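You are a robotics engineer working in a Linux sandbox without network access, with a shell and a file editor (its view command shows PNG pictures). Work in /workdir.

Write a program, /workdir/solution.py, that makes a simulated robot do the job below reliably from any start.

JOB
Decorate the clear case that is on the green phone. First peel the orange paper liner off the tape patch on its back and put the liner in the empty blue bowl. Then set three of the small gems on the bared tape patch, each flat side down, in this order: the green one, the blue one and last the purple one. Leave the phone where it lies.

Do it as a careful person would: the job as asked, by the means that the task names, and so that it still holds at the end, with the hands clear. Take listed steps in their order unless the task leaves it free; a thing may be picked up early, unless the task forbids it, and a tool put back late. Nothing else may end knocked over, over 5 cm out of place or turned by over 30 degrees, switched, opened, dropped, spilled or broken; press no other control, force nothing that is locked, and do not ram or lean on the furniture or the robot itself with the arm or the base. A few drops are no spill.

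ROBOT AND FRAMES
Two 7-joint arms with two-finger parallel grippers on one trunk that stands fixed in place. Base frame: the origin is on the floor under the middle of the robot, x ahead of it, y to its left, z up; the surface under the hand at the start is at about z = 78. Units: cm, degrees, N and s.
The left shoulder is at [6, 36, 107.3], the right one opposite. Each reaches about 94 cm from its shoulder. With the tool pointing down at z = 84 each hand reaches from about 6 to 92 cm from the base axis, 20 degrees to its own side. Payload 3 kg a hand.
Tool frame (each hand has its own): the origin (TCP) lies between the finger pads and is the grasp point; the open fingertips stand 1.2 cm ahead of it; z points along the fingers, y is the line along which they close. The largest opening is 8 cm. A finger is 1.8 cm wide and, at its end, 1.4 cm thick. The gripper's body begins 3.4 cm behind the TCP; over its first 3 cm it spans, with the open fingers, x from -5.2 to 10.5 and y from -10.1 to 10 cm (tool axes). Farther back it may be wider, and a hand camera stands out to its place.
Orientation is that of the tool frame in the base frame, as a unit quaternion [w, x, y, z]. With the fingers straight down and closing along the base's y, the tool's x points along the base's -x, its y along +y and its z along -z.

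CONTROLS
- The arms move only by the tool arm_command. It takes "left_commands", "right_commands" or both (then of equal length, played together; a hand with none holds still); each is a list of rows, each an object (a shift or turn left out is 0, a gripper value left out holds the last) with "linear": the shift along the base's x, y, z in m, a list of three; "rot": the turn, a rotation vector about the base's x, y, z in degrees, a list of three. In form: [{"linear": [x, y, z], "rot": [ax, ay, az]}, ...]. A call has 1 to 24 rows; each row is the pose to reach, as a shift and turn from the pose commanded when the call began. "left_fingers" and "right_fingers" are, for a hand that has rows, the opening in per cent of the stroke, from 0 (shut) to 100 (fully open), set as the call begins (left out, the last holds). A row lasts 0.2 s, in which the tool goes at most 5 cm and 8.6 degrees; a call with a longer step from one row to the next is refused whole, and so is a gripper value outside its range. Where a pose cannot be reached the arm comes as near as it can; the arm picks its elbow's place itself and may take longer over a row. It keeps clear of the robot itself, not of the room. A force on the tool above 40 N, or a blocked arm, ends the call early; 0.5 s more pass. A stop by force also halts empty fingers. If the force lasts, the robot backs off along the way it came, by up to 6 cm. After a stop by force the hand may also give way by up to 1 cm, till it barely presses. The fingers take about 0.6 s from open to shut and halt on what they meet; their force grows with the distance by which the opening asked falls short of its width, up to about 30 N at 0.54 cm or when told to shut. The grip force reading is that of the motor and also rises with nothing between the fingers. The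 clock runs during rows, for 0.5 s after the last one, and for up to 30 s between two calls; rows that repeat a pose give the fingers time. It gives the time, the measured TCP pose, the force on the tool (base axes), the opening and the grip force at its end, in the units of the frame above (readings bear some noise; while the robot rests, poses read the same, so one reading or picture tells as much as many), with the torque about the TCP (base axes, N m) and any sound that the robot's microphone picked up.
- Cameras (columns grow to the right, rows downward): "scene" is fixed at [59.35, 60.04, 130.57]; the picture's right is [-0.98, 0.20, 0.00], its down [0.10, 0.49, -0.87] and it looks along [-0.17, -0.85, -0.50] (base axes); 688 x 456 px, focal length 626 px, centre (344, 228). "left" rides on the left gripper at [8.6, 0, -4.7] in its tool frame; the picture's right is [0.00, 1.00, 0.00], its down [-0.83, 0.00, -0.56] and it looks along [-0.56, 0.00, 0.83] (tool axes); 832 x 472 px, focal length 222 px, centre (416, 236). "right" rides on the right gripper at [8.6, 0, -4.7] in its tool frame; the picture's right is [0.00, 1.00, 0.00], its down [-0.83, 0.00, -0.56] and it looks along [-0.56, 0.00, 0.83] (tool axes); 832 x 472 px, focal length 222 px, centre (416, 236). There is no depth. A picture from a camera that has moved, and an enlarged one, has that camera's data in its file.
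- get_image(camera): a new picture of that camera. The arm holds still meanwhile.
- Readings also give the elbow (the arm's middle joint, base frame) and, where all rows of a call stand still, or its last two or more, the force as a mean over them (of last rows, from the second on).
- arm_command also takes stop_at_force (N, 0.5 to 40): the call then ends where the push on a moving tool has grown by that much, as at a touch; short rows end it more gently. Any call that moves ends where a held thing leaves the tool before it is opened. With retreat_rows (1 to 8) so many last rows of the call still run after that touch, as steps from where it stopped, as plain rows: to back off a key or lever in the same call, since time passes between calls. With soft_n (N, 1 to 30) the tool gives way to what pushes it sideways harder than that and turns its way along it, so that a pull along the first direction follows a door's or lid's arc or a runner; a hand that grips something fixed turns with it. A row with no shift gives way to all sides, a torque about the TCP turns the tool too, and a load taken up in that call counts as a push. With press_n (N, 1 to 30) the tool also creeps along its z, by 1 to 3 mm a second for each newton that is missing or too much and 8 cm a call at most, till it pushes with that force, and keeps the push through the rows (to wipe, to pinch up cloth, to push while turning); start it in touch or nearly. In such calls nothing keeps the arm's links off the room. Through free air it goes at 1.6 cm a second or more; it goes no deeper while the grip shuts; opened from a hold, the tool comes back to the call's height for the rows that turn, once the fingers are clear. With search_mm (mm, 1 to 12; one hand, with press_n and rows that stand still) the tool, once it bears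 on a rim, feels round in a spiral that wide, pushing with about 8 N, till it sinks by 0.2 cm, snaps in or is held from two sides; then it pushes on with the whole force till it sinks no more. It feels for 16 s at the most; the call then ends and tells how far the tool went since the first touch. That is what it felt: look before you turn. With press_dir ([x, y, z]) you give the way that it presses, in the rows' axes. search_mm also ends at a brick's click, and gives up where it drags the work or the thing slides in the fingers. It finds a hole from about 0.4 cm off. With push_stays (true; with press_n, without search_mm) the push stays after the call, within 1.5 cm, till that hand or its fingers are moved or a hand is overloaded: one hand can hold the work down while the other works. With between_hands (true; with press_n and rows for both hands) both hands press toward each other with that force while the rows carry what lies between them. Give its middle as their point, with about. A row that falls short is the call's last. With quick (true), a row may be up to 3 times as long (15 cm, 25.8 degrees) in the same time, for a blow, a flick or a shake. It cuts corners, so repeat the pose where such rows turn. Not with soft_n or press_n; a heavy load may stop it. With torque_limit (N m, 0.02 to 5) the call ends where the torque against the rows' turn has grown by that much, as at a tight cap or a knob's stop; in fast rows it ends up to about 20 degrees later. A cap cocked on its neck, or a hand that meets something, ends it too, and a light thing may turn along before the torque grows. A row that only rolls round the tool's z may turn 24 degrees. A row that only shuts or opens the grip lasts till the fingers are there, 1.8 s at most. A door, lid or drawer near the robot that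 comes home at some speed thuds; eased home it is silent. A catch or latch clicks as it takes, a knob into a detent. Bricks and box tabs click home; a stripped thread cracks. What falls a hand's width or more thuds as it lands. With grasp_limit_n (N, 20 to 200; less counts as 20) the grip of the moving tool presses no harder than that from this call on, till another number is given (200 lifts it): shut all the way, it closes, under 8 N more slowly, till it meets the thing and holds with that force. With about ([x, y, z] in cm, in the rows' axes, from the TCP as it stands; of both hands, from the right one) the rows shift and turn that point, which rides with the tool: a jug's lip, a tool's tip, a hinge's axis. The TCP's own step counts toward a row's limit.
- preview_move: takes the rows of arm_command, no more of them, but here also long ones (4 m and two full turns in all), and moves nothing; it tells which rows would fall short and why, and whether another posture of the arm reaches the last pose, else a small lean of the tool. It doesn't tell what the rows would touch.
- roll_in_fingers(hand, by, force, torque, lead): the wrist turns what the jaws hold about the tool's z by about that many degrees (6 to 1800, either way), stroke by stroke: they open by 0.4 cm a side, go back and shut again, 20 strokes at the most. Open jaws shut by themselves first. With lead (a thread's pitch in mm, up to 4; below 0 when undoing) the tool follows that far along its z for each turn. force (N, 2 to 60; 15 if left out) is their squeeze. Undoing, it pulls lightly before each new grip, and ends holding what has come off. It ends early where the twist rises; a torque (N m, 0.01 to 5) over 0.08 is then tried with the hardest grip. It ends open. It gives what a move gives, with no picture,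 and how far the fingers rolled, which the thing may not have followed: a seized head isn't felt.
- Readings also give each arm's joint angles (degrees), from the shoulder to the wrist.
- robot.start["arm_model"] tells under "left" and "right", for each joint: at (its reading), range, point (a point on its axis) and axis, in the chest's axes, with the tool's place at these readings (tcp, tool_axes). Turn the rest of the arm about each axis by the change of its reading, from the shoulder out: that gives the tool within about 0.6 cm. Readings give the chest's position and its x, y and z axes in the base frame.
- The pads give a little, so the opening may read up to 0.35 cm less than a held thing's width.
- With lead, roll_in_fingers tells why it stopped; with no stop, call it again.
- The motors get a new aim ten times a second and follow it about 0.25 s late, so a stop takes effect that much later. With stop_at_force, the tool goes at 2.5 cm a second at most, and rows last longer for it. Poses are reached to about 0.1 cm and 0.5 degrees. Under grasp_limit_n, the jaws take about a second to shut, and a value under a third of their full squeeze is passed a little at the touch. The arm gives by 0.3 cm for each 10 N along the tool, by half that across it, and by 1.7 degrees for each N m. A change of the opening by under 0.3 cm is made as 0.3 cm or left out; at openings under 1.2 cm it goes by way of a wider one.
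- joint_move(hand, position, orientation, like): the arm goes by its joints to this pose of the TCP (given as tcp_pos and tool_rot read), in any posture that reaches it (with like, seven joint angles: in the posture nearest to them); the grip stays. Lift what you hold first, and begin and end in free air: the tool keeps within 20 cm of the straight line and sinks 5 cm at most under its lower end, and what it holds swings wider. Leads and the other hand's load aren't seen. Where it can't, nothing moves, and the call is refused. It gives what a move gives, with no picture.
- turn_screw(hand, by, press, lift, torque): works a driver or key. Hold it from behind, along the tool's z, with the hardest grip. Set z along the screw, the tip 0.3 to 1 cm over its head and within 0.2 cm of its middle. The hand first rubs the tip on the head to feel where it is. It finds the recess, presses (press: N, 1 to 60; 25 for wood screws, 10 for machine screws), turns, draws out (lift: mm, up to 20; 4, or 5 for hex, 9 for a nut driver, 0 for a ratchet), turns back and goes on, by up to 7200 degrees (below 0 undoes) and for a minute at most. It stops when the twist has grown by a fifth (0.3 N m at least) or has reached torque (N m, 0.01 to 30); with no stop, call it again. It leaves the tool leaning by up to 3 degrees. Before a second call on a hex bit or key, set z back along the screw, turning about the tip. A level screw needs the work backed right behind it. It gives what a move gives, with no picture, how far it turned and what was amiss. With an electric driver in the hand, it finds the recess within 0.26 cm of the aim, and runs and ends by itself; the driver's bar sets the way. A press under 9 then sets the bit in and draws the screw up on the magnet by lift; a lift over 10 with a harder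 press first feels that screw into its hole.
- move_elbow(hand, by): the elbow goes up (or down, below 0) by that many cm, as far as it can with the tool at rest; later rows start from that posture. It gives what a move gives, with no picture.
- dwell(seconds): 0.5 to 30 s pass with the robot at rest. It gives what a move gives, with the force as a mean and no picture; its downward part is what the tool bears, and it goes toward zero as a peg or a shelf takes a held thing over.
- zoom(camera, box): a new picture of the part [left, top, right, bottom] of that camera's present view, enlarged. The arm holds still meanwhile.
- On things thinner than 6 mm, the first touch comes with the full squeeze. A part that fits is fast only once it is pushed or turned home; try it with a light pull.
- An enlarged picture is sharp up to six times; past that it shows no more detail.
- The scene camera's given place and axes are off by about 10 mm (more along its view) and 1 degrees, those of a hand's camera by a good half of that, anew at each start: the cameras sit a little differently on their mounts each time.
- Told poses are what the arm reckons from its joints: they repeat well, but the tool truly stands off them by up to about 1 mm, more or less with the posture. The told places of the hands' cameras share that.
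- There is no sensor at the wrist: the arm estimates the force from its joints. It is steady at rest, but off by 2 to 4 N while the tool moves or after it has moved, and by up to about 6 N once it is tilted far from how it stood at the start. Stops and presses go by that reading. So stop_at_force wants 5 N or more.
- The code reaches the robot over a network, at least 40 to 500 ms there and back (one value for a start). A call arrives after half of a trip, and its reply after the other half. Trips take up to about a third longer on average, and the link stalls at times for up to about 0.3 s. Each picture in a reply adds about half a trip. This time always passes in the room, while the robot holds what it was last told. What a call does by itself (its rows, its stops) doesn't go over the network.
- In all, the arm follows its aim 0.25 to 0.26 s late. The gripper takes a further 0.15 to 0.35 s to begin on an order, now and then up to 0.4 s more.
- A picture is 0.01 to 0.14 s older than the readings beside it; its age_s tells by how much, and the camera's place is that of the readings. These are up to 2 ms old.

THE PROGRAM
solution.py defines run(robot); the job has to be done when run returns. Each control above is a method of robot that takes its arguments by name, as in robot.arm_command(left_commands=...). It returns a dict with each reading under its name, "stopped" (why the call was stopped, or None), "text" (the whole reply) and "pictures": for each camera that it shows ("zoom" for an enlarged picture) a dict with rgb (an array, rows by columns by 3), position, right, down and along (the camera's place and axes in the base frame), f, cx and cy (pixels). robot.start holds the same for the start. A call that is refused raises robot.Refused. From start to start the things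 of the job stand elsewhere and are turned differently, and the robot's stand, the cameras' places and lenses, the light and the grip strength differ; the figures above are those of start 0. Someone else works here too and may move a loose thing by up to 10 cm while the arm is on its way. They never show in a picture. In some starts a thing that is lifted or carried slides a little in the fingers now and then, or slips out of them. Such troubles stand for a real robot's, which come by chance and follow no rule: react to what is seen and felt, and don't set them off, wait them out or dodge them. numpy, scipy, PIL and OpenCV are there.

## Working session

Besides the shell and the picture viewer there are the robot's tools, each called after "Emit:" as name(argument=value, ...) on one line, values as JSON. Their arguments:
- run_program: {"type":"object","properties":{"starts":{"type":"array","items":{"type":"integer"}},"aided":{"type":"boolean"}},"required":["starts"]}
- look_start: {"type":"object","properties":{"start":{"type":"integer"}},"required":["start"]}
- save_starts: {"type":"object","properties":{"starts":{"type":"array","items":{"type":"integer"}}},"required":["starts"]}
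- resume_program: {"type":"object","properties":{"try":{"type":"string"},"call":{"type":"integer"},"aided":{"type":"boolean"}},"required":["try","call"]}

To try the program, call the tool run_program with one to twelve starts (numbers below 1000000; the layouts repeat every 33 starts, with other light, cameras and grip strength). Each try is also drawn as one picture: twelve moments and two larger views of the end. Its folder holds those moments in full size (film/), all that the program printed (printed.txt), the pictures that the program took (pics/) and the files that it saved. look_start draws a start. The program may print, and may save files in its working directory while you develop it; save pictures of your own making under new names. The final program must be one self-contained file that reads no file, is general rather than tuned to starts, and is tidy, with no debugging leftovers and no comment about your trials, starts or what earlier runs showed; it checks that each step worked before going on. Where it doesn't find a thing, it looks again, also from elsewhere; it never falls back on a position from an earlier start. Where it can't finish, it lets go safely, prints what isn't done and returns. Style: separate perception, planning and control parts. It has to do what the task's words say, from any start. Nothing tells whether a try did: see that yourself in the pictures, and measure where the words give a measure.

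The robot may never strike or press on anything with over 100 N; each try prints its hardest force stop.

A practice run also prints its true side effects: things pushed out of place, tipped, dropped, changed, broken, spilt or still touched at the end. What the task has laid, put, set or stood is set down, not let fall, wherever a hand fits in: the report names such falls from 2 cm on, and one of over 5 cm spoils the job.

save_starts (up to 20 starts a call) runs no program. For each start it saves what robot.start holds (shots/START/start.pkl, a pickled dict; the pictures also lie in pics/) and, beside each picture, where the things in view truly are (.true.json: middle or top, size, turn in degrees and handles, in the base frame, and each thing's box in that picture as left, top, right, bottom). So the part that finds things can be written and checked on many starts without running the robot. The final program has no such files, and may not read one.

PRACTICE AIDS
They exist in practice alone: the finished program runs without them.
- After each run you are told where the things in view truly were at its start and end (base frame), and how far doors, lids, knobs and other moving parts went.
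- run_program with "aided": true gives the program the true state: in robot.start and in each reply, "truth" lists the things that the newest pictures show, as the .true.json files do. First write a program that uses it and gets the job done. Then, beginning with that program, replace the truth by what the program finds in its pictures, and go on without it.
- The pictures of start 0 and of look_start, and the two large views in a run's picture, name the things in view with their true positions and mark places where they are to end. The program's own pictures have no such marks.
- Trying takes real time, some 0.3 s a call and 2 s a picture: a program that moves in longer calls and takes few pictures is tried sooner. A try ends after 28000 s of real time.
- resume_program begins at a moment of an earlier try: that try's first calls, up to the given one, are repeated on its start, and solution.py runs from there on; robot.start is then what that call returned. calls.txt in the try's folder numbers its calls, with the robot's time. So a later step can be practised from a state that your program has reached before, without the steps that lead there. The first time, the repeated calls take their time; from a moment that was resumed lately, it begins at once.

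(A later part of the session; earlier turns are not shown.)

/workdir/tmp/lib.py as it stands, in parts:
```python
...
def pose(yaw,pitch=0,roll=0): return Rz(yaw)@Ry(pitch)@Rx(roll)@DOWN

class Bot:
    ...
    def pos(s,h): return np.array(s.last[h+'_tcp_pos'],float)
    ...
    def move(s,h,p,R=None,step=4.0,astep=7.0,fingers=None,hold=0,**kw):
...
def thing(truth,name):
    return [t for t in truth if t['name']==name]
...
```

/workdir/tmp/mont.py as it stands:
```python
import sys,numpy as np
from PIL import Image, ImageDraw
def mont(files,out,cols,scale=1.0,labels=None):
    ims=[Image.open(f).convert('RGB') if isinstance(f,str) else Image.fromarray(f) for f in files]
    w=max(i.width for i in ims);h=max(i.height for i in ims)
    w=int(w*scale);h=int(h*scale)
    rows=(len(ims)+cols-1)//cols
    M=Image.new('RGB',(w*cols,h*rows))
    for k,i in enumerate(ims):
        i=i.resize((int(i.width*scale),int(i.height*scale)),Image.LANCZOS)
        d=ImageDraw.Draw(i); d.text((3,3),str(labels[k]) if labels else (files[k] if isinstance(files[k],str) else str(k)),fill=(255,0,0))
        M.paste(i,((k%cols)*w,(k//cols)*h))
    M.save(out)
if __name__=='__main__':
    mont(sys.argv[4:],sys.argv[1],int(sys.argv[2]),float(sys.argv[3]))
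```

Emit:
run_program(starts=[0], aided=true)

```text
start 0: the program ran to its end; ended at 68 s after 41 calls; force stops 2, the hardest at 58 N; side effects: none; picture: runs/017_start0/film.png
truly, at the start (base frame, cm): orange tape liner middle [68.6, -0.1, 79.0], its own corners [[63.1, 2.1, 79.0], [63.5, -3.0, 79.0], [74.0, -2.2, 79.0], [73.6, 2.9, 79.0]], 100% lying open; soaking bowl middle [41.3, -10.8, 81.0], turned 66.0 degrees; flat-back gem middle [61.7, -8.4, 78.2], turned 21.0 degrees; taped case back top [68.7, 0.0, 79.0], turned -86.0 degrees; flat-back gem middle [39.6, 1.8, 78.2], turned 6.0 degrees; flat-back gem middle [55.6, -4.5, 78.2], turned -76.0 degrees; water bead pouch middle [69.7, 11.4, 78.6]; clear phone case middle [69.9, 0.1, 78.5], turned -86.0 degrees; phone middle [69.9, 0.1, 78.5], turned -86.0 degrees; denim phone case middle [72.0, -33.5, 78.9], turned -89.0 degrees; spoon middle [60.5, 36.0, 78.9], turned -82.0 degrees; yellow backdrop board middle [71.5, -38.5, 78.2], turned -91.0 degrees; denim pocket middle [67.2, -46.1, 78.6], its own corners [[63.0, -42.6, 78.5], [62.3, -48.6, 78.5], [67.2, -49.8, 78.8], [68.1, -42.6, 78.7]], 77% lying open; bead bowl middle [74.0, 36.0, 80.8], turned -90.0 degrees; brass jeans button middle [77.0, -46.5, 78.6], turned -90.0 degrees; rubber hand roller middle [90.1, -2.1, 78.8], turned -86.0 degrees
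truly, at the end (base frame, cm): orange tape liner middle [68.6, -0.1, 79.0], its own corners [[63.1, 2.1, 79.0], [63.5, -3.0, 79.0], [74.0, -2.2, 79.0], [73.6, 2.9, 79.0]], 100% lying open; soaking bowl middle [41.3, -10.8, 81.0], turned 66.0 degrees; flat-back gem middle [62.1, -8.5, 78.2], turned 36.0 degrees; taped case back top [68.7, 0.0, 79.0], turned -86.0 degrees; flat-back gem middle [55.6, -4.5, 78.2], turned -76.0 degrees; clear phone case middle [69.9, 0.1, 78.5], turned -86.0 degrees; phone middle [69.9, 0.1, 78.5], turned -86.0 degrees; volume down key cover middle [72.6, -3.7, 78.5], slid to -0.0 (shut 0.0, open 0.1); phone volume down key middle [72.6, -3.5, 78.5], slid to -0.0 (shut 0.0, open 0.0); volume up key cover middle [74.0, -3.6, 78.5], slid to -0.0 (shut 0.0, open 0.1); phone volume up key middle [74.0, -3.3, 78.5], slid to -0.0 (shut 0.0, open 0.0); water bead pouch middle [69.7, 11.4, 78.6]; spoon middle [60.5, 36.0, 78.9], turned -82.0 degrees; denim phone case middle [72.0, -33.5, 78.9], turned -89.0 degrees; bead bowl middle [74.0, 36.0, 80.8], turned -90.0 degrees; rubber roll middle [90.5, -8.5, 79.3], turned to 0.0 degrees (shut 0.0, open 360.0)
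truly, parts that move: kitchen scale tare button slides from 0 (shut) to 2 (open) mm: -0 at the start, -0 to -0 on the way, -0 at the end; rubber roll turns from 0 (shut) to 360 (open) degrees: 0 at the start, 0 to 0 on the way, 0 at the end; volume down key cover slides from 0 (shut) to 1 (open) mm: -0 at the start, -0 to -0 on the way, -0 at the end; phone volume down key slides from 0 (shut) to 0 (open) mm: -0 at the start, -0 to -0 on the way, -0 at the end; volume up key cover slides from 0 (shut) to 1 (open) mm: -0 at the start, -0 to -0 on the way, -0 at the end; phone volume up key slides from 0 (shut) to 0 (open) mm: -0 at the start, -0 to -0 on the way, -0 at the end
1, -8.37, 79.71] F [1.0, -0.6, 1.1] gap 0.0 gf 4.2 t hand): the force on the tool changed by as much as was a
  NOTE ['stops so far: 1, the hardest at 40 N']
open t 24.6 p [61.82, -8.37, 79.71] F [0.8, -0.3, 0.6] gap 2.89 gf 0.0 
  NOTE ['stops so far: 1, the hardest at 40 N']
  NOTE ['stops so far: 1, the hardest at 40 N']
cl0.12 t 28.6 p [61.83, -8.43, 79.42] F [0.8, -0.7, 1.6] gap 2.89 gf 0.0 
  NOTE ['stops so far: 1, the hardest at 40 N']
shut t 30.5 p [61.77, -8.38, 79.51] F [1.8, -1.2, 4.9] gap 1.18 gf 17.4 
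lift t 31.7 p [61.74, -8.39, 80.17] F [-1.0, -1.1, -0.3] gap 0.0 gf 6.8 t hand): the held thing left the tool; the commanded pose 
[([61.8, -8.4, 78.2], 0)]
  NOTE ['stops so far: 1, the hardest at 40 N']
set t 35.3 p [61.78, -8.37, 79.71] F [-1.0, -1.4, 2.0] gap 0.0 gf 6.6 t hand): the force on the tool changed by as much as was a
  NOTE ['stops so far: 1, the hardest at 40 N']
open t 37.2 p [61.78, -8.38, 79.71] F [-1.1, -1.4, 1.3] gap 2.89 gf 0.0 
  NOTE ['stops so far: 1, the hardest at 40 N']
  NOTE ['stops so far: 1, the hardest at 40 N']
cl0.2 t 41.0 p [61.77, -8.39, 79.49] F [0.4, -2.3, 1.2] gap 2.89 gf 0.0 
  NOTE ['stops so far: 1, the hardest at 40 N']
shut t 43.7 p [61.73, -8.39, 79.39] F [0.4, -3.2, 0.8] gap 1.33 gf 18.0 
  NOTE ['stops so far: 1, the hardest at 40 N']
lift t 45.4 p [61.79, -8.41, 81.82] F [0.7, -1.7, -1.2] gap 1.33 gf 18.4 
[([61.9, -8.4, 80.8], 13)]
  NOTE ['stops so far: 1, the hardest at 40 N']
set t 50.8 p [61.74, -8.41, 79.38] F [-0.5, -1.5, 2.2] gap 1.33 gf 18.2 ht hand): the force on the tool changed by as much as was 
  NOTE ['stops so far: 1, the hardest at 40 N']
open t 52.5 p [61.74, -8.4, 79.38] F [-0.5, -1.3, 2.2] gap 2.85 gf 0.1 
  NOTE ['stops so far: 1, the hardest at 40 N']
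  NOTE ['stops so far: 1, the hardest at 40 N']
cl0.3 t 56.1 p [61.8, -8.39, 79.52] F [-0.6, -0.8, 0.8] gap 2.85 gf 0.0 
shut t 57.7 p [61.74, -8.37, 79.73] F [-1.0, -1.1, 2.4] gap 0.0 gf 6.1 t hand): the force on the tool passed its limit at 58 N (t
  NOTE ['stops so far: 2, the hardest at 58 N']
lift t 59.4 p [61.76, -8.36, 81.75] F [1.2, -0.5, 0.0] gap 0.0 gf 6.1 
[([62.0, -8.5, 78.2], 0)]
  NOTE ['stops so far: 2, the hardest at 58 N']
set t 64.1 p [61.79, -8.4, 79.72] F [0.7, -0.4, 1.1] gap 0.0 gf 6.8 ht hand): the force on the tool changed by as much as was 
  NOTE ['stops so far: 2, the hardest at 58 N']
open t 66.0 p [61.79, -8.4, 79.72] F [0.6, -0.3, 0.8] gap 2.89 gf 0.1 
  NOTE ['stops so far: 2, the hardest at 58 N']
```

```bash
cd /workdir; R=$(ls -d runs/* | tail -1); python3 tmp/mont.py tmp/m1.png 3 0.6 $R/a??.png
```

```text
(no output)
```

View /workdir/tmp/m1.png

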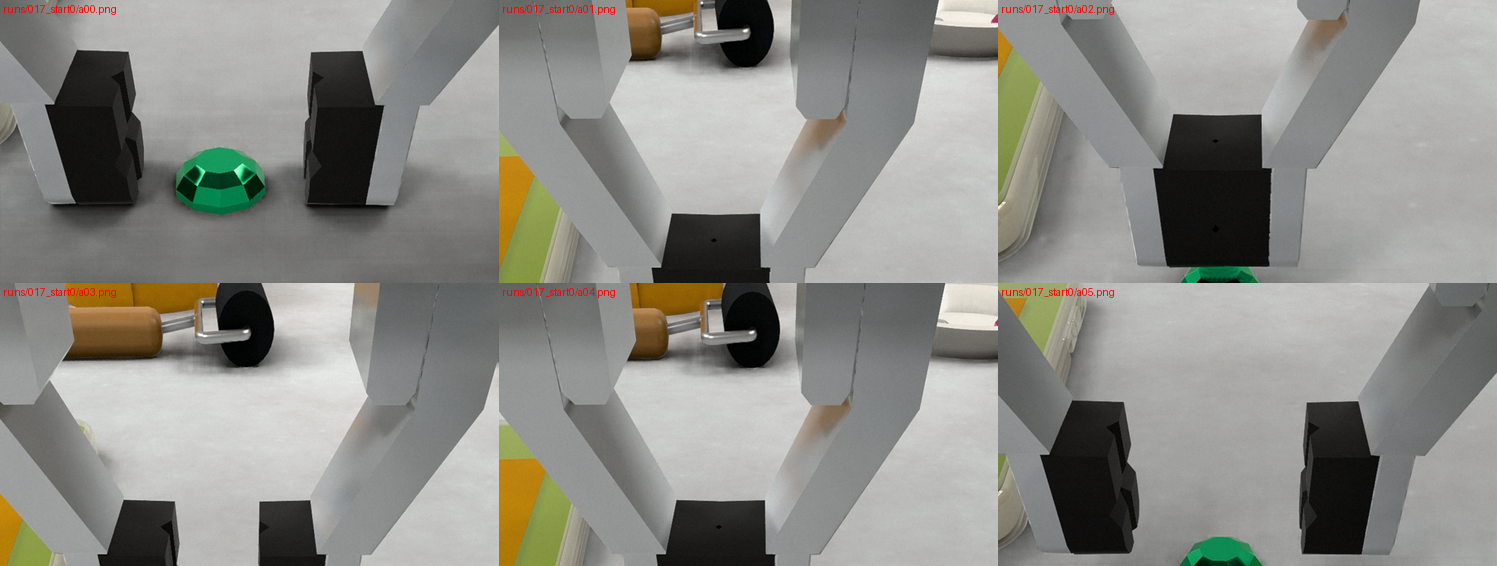

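```bash
cd /workdir && cat tmp/lib.py && cat tmp/e1.py && cat runs/017_start0/printed.txt | head -60
```

```text
import numpy as np, json
from scipy.spatial.transform import Rotation as Rot
from PIL import Image

def q2R(q): return Rot.from_quat([q[1],q[2],q[3],q[0]]).as_matrix()
def R2q(R):
    x,y,z,w=Rot.from_matrix(R).as_quat(); return [float(w),float(x),float(y),float(z)]
DOWN=np.diag([-1.,1,-1])
def Rz(a): return Rot.from_euler('z',a,degrees=True).as_matrix()
def Ry(a): return Rot.from_euler('y',a,degrees=True).as_matrix()
def Rx(a): return Rot.from_euler('x',a,degrees=True).as_matrix()
def pose(yaw,pitch=0,roll=0): return Rz(yaw)@Ry(pitch)@Rx(roll)@DOWN

class Bot:
    def __init__(s,robot):
        s.r=robot; s.last=robot.start
        s.cmd={h:(np.array(robot.start[h+'_tcp_pos'],float),q2R(robot.start[h+'_tool_rot'])) for h in('left','right')}
    def pos(s,h): return np.array(s.last[h+'_tcp_pos'],float)
    def rot(s,h): return q2R(s.last[h+'_tool_rot'])
    def move(s,h,p,R=None,step=4.0,astep=7.0,fingers=None,hold=0,**kw):
        p=np.array(p,float)
        while True:
            p0,R0=s.cmd[h]
            if R is None: R=R0
            rv=Rot.from_matrix(R@R0.T).as_rotvec(degrees=True)
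            n=max(1,int(np.ceil(max(np.linalg.norm(p-p0)/step,np.linalg.norm(rv)/astep))))
            m=min(n,24-hold)
            rows=[{'linear':[float(x) for x in (p-p0)*(k+1)/n/100],'rot':[float(x) for x in rv*(k+1)/n]} for k in range(m)]
            if m==n: rows+= [rows[-1]]*hold
            a={h+'_commands':rows}
            if fingers is not None: a[h+'_fingers']=fingers
            a.update(kw)
            s.last=s.r.arm_command(**a)
            extra=[l for l in s.last['text'].split('\n') if not l.startswith(('clock','left_','right_','chest','left joints','right joints'))]
            if extra and not s.last['stopped']: print('  NOTE',extra)
            if s.last['stopped'] or 'press_n' in kw or extra:
                s.cmd[h]=(s.pos(h),s.rot(h)); return s.last
            s.cmd[h]=(p0+(p-p0)*m/n,Rot.from_rotvec(rv*m/n,degrees=True).as_matrix()@R0)
            if m==n: return s.last
    def show(s,h,tag=''):
        l=s.last
        print(tag,'t',l['clock'],'p',l[h+'_tcp_pos'],'F',l[h+'_wrist_force'],'gap',l[h+'_finger_gap'],'gf',l[h+'_grasp_force'],(l['stopped'] or '')[22:80])
def project(pic,P):
    d=np.asarray(P,float)-pic['position']; z=d@pic['along']
    return np.stack([pic['cx']+pic['f']*(d@pic['right'])/z,pic['cy']+pic['f']*(d@pic['down'])/z],-1)
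def thing(truth,name):
    return [t for t in truth if t['name']==name]
def zoomat(b,cam,P,half,pic=None):
    pic=pic or b.r.get_image(camera=cam)['pictures'][cam]
    u,v=project(pic,P); H,W=pic['rgb'].shape[:2]
    hh=half*H/W
    box=[int(max(0,u-half)),int(max(0,v-hh)),int(min(W,u+half)),int(min(H,v+hh))]
    return b.r.zoom(camera=cam,box=box)
def liner(b):
    t=thing(b.last.get('truth',[]),'orange tape liner')
    return t[0] if t else None
def snap(b,cam,P,half,name):
    pic=b.r.get_image(camera=cam)['pictures'][cam] if not hasattr(b,'pc_'+cam) or cam=='left' else getattr(b,'pc_'+cam)
    setattr(b,'pc_'+cam,pic)
    r=zoomat(b,cam,P,half,pic)
    Image.fromarray(r['pictures']['zoom']['rgb']).save(name+'.png')
    for t in r.get('truth',[]):
        if t['name'] in('orange tape liner',): print('   ',name,t['centre'],t['own_corners'],t['top_z'],t['lies_open'])
        if t['name'] in('phone',): print('   phone',t['centre'],t['yaw'],t['tilt'])
def rel(b,tag=''):
    tr=b.last.get('truth',[])
    L=thing(tr,'orange tape liner'); P=thing(tr,'phone')
    if L and P:
        L=L[0];P=P[0]
        print('    ',tag,'phone',P['centre'],P['yaw'],P['tilt'],'liner rel',(np.array(L['own_corners'])-P['centre']).round(1).tolist(),'top',L['top_z'],'open',L['lies_open'])
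    return P
def snap(b,cam,P,half,name):
    if cam=='left' or not hasattr(b,'pc_'+cam): setattr(b,'pc_'+cam,b.r.get_image(camera=cam)['pictures'][cam])
    r=zoomat(b,cam,P,half,getattr(b,'pc_'+cam))
    im=r['pictures']['zoom']['rgb']
    Image.fromarray(im if cam=='scene' else im[::-1,::-1]).save(name+'.png')
    b.last['truth']=r.get('truth',[])
def rowto(b,h,p,R):
    p0,R0=b.cmd[h]
    return {'linear':[float(x) for x in (np.array(p)-p0)/100],'rot':[float(x) for x in Rot.from_matrix(R@R0.T).as_rotvec(degrees=True)]}
def run(robot):
    b=Bot(robot)
    G=[np.array(t['centre']) for t in thing(robot.start['truth'],'flat-back gem') if 45<t['centre'][0]<72]
    g=min(G,key=lambda p:p[1]).copy(); g[2]=78
    H='right';k=0
    b.move('left',[55,35,100])
    b.move(H,g+[0,0,8],pose(0),fingers=36)
    b.move(H,g+[0,0,1.7])
    b.move(H,g+[0,0,0.5],step=0.05,stop_at_force=5); b.show(H,'touch')
    b.move(H,b.cmd[H][0],hold=3,press_n=3); b.show(H,'press')
    p0=b.pos(H)
    snap(b,H,b.pos(H),100,f'a{k:02d}');k+=1
    b.move(H,p0+[0,0,1]);
    for cl in (0.06,0.12,0.2,0.3):
        b.move(H,p0+[0,0,cl],step=0.1,hold=2); b.show(H,f'cl{cl}')
        b.move(H,p0+[0,0,cl],hold=5,fingers=0,grasp_limit_n=20); b.show(H,'shut')
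        b.move(H,p0+[0,0,2.5],step=0.5); b.show(H,'lift')
        snap(b,H,b.pos(H),100,f'a{k:02d}');k+=1
        print([ (t['centre'],t['tilt']) for t in thing(b.last['truth'],'flat-back gem') if np.linalg.norm(t['centre']-g)<6])
        b.move(H,p0+[0,0,cl+0.3],step=0.5)
        b.move(H,p0+[0,0,cl-0.3],step=0.05,stop_at_force=5); b.show(H,'set')
        b.move(H,b.cmd[H][0],hold=3,fingers=36); b.show(H,'open')
        b.move(H,p0+[0,0,1],step=0.5)
    snap(b,H,b.pos(H),100,f'a{k:02d}');k+=1
touch t 8.9 p [61.74, -8.4, 79.24] F [-0.8, -1.7, 1.5] gap 2.89 gf 0.1 ht hand): the force on the tool changed by as much as was 
press t 10.4 p [61.75, -8.39, 79.24] F [-1.3, -1.9, 4.0] gap 2.89 gf 0.0 
cl0.06 t 15.2 p [61.7, -8.4, 79.24] F [-0.5, -3.3, 0.7] gap 2.89 gf 0.0 
shut t 16.8 p [61.82, -8.32, 79.74] F [0.0, -2.3, 2.0] gap 0.27 gf 0.0 t hand): the force on the tool passed its limit at 40 N (t
  NOTE ['stops so far: 1, the hardest at 40 N']
lift t 18.5 p [61.67, -8.42, 81.36] F [1.1, -1.7, -0.9] gap 0.0 gf 3.6 
[([61.7, -8.3, 78.2], 0)]
  NOTE ['stops so far: 1, the hardest at 40 N']
set t 22.6 p [61.81, -8.37, 79.71] F [1.0, -0.6, 1.1] gap 0.0 gf 4.2 t hand): the force on the tool changed by as much as was a
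  NOTE ['stops so far: 1, the hardest at 40 N']
open t 24.6 p [61.82, -8.37, 79.71] F [0.8, -0.3, 0.6] gap 2.89 gf 0.0 
  NOTE ['stops so far: 1, the hardest at 40 N']
  NOTE ['stops so far: 1, the hardest at 40 N']
cl0.12 t 28.6 p [61.83, -8.43, 79.42] F [0.8, -0.7, 1.6] gap 2.89 gf 0.0 
  NOTE ['stops so far: 1, the hardest at 40 N']
shut t 30.5 p [61.77, -8.38, 79.51] F [1.8, -1.2, 4.9] gap 1.18 gf 17.4 
lift t 31.7 p [61.74, -8.39, 80.17] F [-1.0, -1.1, -0.3] gap 0.0 gf 6.8 t hand): the held thing left the tool; the commanded pose 
[([61.8, -8.4, 78.2], 0)]
  NOTE ['stops so far: 1, the hardest at 40 N']
set t 35.3 p [61.78, -8.37, 79.71] F [-1.0, -1.4, 2.0] gap 0.0 gf 6.6 t hand): the force on the tool changed by as much as was a
  NOTE ['stops so far: 1, the hardest at 40 N']
open t 37.2 p [61.78, -8.38, 79.71] F [-1.1, -1.4, 1.3] gap 2.89 gf 0.0 
  NOTE ['stops so far: 1, the hardest at 40 N']
  NOTE ['stops so far: 1, the hardest at 40 N']
cl0.2 t 41.0 p [61.77, -8.39, 79.49] F [0.4, -2.3, 1.2] gap 2.89 gf 0.0 
  NOTE ['stops so far: 1, the hardest at 40 N']
shut t 43.7 p [61.73, -8.39, 79.39] F [0.4, -3.2, 0.8] gap 1.33 gf 18.0 
  NOTE ['stops so far: 1, the hardest at 40 N']
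lift t 45.4 p [61.79, -8.41, 81.82] F [0.7, -1.7, -1.2] gap 1.33 gf 18.4 
[([61.9, -8.4, 80.8], 13)]
  NOTE ['stops so far: 1, the hardest at 40 N']
set t 50.8 p [61.74, -8.41, 79.38] F [-0.5, -1.5, 2.2] gap 1.33 gf 18.2 ht hand): the force on the tool changed by as much as was 
  NOTE ['stops so far: 1, the hardest at 40 N']
open t 52.5 p [61.74, -8.4, 79.38] F [-0.5, -1.3, 2.2] gap 2.85 gf 0.1 
  NOTE ['stops so far: 1, the hardest at 40 N']
  NOTE ['stops so far: 1, the hardest at 40 N']
cl0.3 t 56.1 p [61.8, -8.39, 79.52] F [-0.6, -0.8, 0.8] gap 2.85 gf 0.0 
shut t 57.7 p [61.74, -8.37, 79.73] F [-1.0, -1.1, 2.4] gap 0.0 gf 6.1 t hand): the force on the tool passed its limit at 58 N (t
  NOTE ['stops so far: 2, the hardest at 58 N']
lift t 59.4 p [61.76, -8.36, 81.75] F [1.2, -0.5, 0.0] gap 0.0 gf 6.1 
[([62.0, -8.5, 78.2], 0)]
  NOTE ['stops so far: 2, the hardest at 58 N']
set t 64.1 p [61.79, -8.4, 79.72] F [0.7, -0.4, 1.1] gap 0.0 gf 6.8 ht hand): the force on the tool changed by as much as was 
  NOTE ['stops so far: 2, the hardest at 58 N']
open t 66.0 p [61.79, -8.4, 79.72] F [0.6, -0.3, 0.8] gap 2.89 gf 0.1 
  NOTE ['stops so far: 2, the hardest at 58 N']
```

View /workdir/start0/pics/000_scene.png

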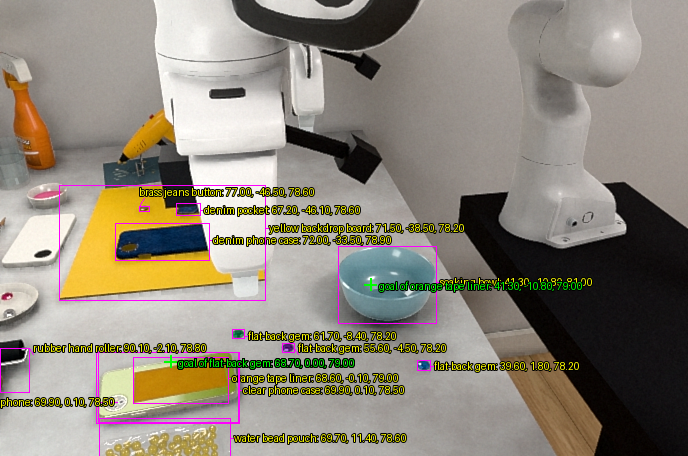

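```bash
cd /workdir && ls runs/017_start0 runs/017_start0/pics | head -50; cat shots/0/pics/000_left.true.json | head -c 2500; python3 tmp/mont.py tmp/m.png 2 0.8 runs/017_start0/a00.png runs/017_start0/a03.png
```

```text
runs/017_start0:
a00.png
a01.png
a02.png
a03.png
a04.png
a05.png
calls.txt
film
film.png
pics
printed.txt
solution.py

runs/017_start0/pics:
000_left.json
000_left.png
000_right.json
000_right.png
000_scene.json
000_scene.png
008_right.json
008_right.png
009_zoom.json
009_zoom.png
015_zoom.json
015_zoom.png
025_zoom.json
025_zoom.png
035_zoom.json
035_zoom.png
046_zoom.json
046_zoom.png
052_zoom.json
052_zoom.png
{"time_s": 0.0, "things": [{"name": "orange tape liner", "centre": [68.6, -0.1, 79.0], "corners": [[74.0, -2.2, 79.0], [73.6, 2.9, 79.0], [63.1, 2.1, 79.0], [63.5, -3.0, 79.0]], "top_z": 79.0, "own_corners": [[63.1, 2.1, 79.0], [63.5, -3.0, 79.0], [74.0, -2.2, 79.0], [73.6, 2.9, 79.0]], "lies_open": 1.0, "box": [297, 190, 349, 249]}, {"name": "soaking bowl", "centre": [41.3, -10.8, 81.0], "size": [13.2, 12.9, 5.9], "yaw": 66.0, "tilt": 0, "foot_top_z": [78.0, 83.9], "box": [38, 0, 199, 53]}, {"name": "flat-back gem", "centre": [61.7, -8.4, 78.2], "size": [1.6, 1.5, 0.5], "yaw": 21.0, "tilt": 0, "foot_top_z": [78.0, 78.5], "box": [253, 174, 265, 184]}, {"name": "taped case back", "top": [68.7, 0.0, 79.0], "size": [7.8, 12.4], "yaw": -86.0}, {"name": "flat-back gem", "centre": [39.6, 1.8, 78.2], "size": [1.6, 1.5, 0.5], "yaw": 6.0, "tilt": 0, "foot_top_z": [78.0, 78.5]}, {"name": "flat-back gem", "centre": [55.6, -4.5, 78.2], "size": [1.6, 1.5, 0.5], "yaw": -76.0, "tilt": 0, "foot_top_z": [78.0, 78.5], "box": [264, 127, 277, 140]}, {"name": "water bead pouch", "centre": [69.7, 11.4, 78.6], "corners": [[76.5, 7.4, 78.6], [76.0, 16.2, 78.6], [62.7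, 15.4, 78.6], [63.2, 6.7, 78.6]], "top_z": 79.2, "box": [363, 185, 425, 258]}, {"name": "clear phone case", "centre": [69.9, 0.1, 78.5], "size": [7.9, 15.6, 1.0], "yaw": -86.0, "tilt": 0, "foot_top_z": [78.0, 79.0], "box": [289, 180, 361, 266]}, {"name": "phone", "centre": [69.9, 0.1, 78.5], "size": [7.5, 15.2, 0.9], "yaw": -86.0, "tilt": 0, "foot_top_z": [78.1, 79.0], "box": [290, 181, 360, 265]}, {"name": "denim phone case", "centre": [72.0, -33.5, 78.9], "size": [7.9, 15.6, 1.0], "yaw": -89.0, "tilt": 0, "foot_top_z": [78.4, 79.4], "box": [69, 197, 182, 277]}, {"name": "spoon", "centre": [60.5, 36.0, 78.9], "size": [18.9, 3.9, 1.8], "yaw": -82.0, "tilt": 0, "foot_top_z": [78.0, 79.8], "handles": [[60.1, 38.6, 78.8]], "box": [500, 154, 634, 190]}, {"name": "yellow backdrop board", "centre": [71.5, -38.5, 78.2], "size": [36.0, 29.0, 0.4], "yaw": -91.0, "tilt": 0, "foot_top_z": [78.0, 78.4], "box": [0, 147, 247, 296]}, {"name": "denim pocket", "centre": [67.2, -46.1, 78.6], "corners": [[71.1, -43.2, 78.8], [63.0, -42.6, 78.5], [62.3, -48.6, 78.5], [70.3, -50.0, 78.8]], "top_z": 78.8, "own_corners": [[63.0, -42.6, 78.5], [62.3, -48.6, 78.5], [67.2, -49.8, 78.8], [68.1, -42.6, 78.7]], "lies_open": 0.77, "box": [0, 180, 72, 238]}, {"name": "bead bowl", "centre": [74.0, 36.0, 80.8], "size": [12.4, 12.1, 5.6], "yaw": -90.
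```

View /workdir/tmp/m.png

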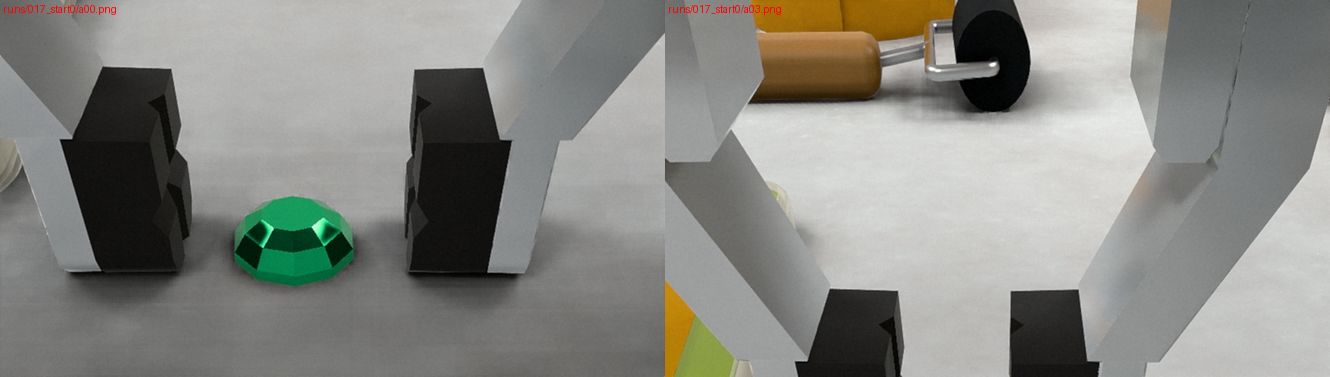

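```bash
cd /workdir && python3 - <<'E'
import re
s=open('tmp/lib.py').read()
s=s.replace("""extra=[l for l in s.last['text'].split('\\n') if not l.startswith(('clock','left_','right_','chest','left joints','right joints'))]""","""extra=[l for l in s.last['text'].split('\\n') if not l.startswith(('clock','left_','right_','chest','left joints','right joints','stops so far'))]""")
open('tmp/lib.py','w').write(s)
E
cat > tmp/e1.py <<'E'
def gemtruth(b,H,g):
    r=b.r.get_image(camera=H)
    L=[t for t in thing(r['truth'],'flat-back gem') if np.linalg.norm(np.array(t['centre'])[:2]-g[:2])<4]
    return L[0] if L else None
def run(robot):
    b=Bot(robot)
    G=[np.array(t['centre']) for t in thing(robot.start['truth'],'flat-back gem') if 40<t['centre'][0]<72 and t['centre'][1]<15]
    g=min(G,key=lambda p:p[1]).copy(); g[2]=78
    H='right';k=0
    b.move('left',[55,35,100])
    b.move(H,g+[0,0,8],pose(0),fingers=32)
    for name,cl,steps,press in (('A',0,[24,20,16],3),('B',0,[16],3),('C',0.03,[24,20,16],0),('D',0,[22,18],3),('E',0,[22,18,14],3),('F',0.1,[17],0)):
        b.move(H,g+[0,0,1.7])
        b.move(H,g+[0,0,0.5],step=0.05,stop_at_force=5)
        b.move(H,b.cmd[H][0],hold=3,press_n=3)
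        p0=b.pos(H)
        if cl: b.move(H,p0+[0,0,cl],hold=2)
        log=[]
        for f in steps:
            kw={'press_n':press} if press else {}
            b.move(H,b.cmd[H][0],hold=3,fingers=f,**kw)
            l=b.last; log.append((f,round(l[H+'_tcp_pos'][2]-p0[2],2),l[H+'_finger_gap'],l[H+'_grasp_force'],l[H+'_wrist_force'][2],(l['stopped'] or '')[25:60]))
        b.move(H,p0+[0,0,2.5],step=0.5); l=b.last
        t=gemtruth(b,H,g)
        print(name,p0[2],log,'lift',l[H+'_finger_gap'],l[H+'_grasp_force'],(l['stopped'] or '')[25:160],t and (t['centre'],t['tilt'],t['yaw']))
        if l[H+'_finger_gap']>1.0 and t and t['centre'][2]>79:
            b.move(H,p0+[0,0,0.4],step=0.5)
            b.move(H,p0+[0,0,-0.5],step=0.05,stop_at_force=5); z=b.pos(H)[2]-p0[2]
            b.move(H,b.cmd[H][0],hold=3,fingers=32)
            b.move(H,p0+[0,0,2.5],step=0.5)
        else:
            z=None;b.move(H,p0+[0,0,2.5],step=0.5,fingers=32,hold=3)
        t=gemtruth(b,H,g)
        print('   set',z and round(z,2),t and (t['centre'],t['tilt']))
        if t: g[:2]=t['centre'][:2]
E
cat tmp/lib.py tmp/e1.py > solution.py
```

```text
(no output)
```

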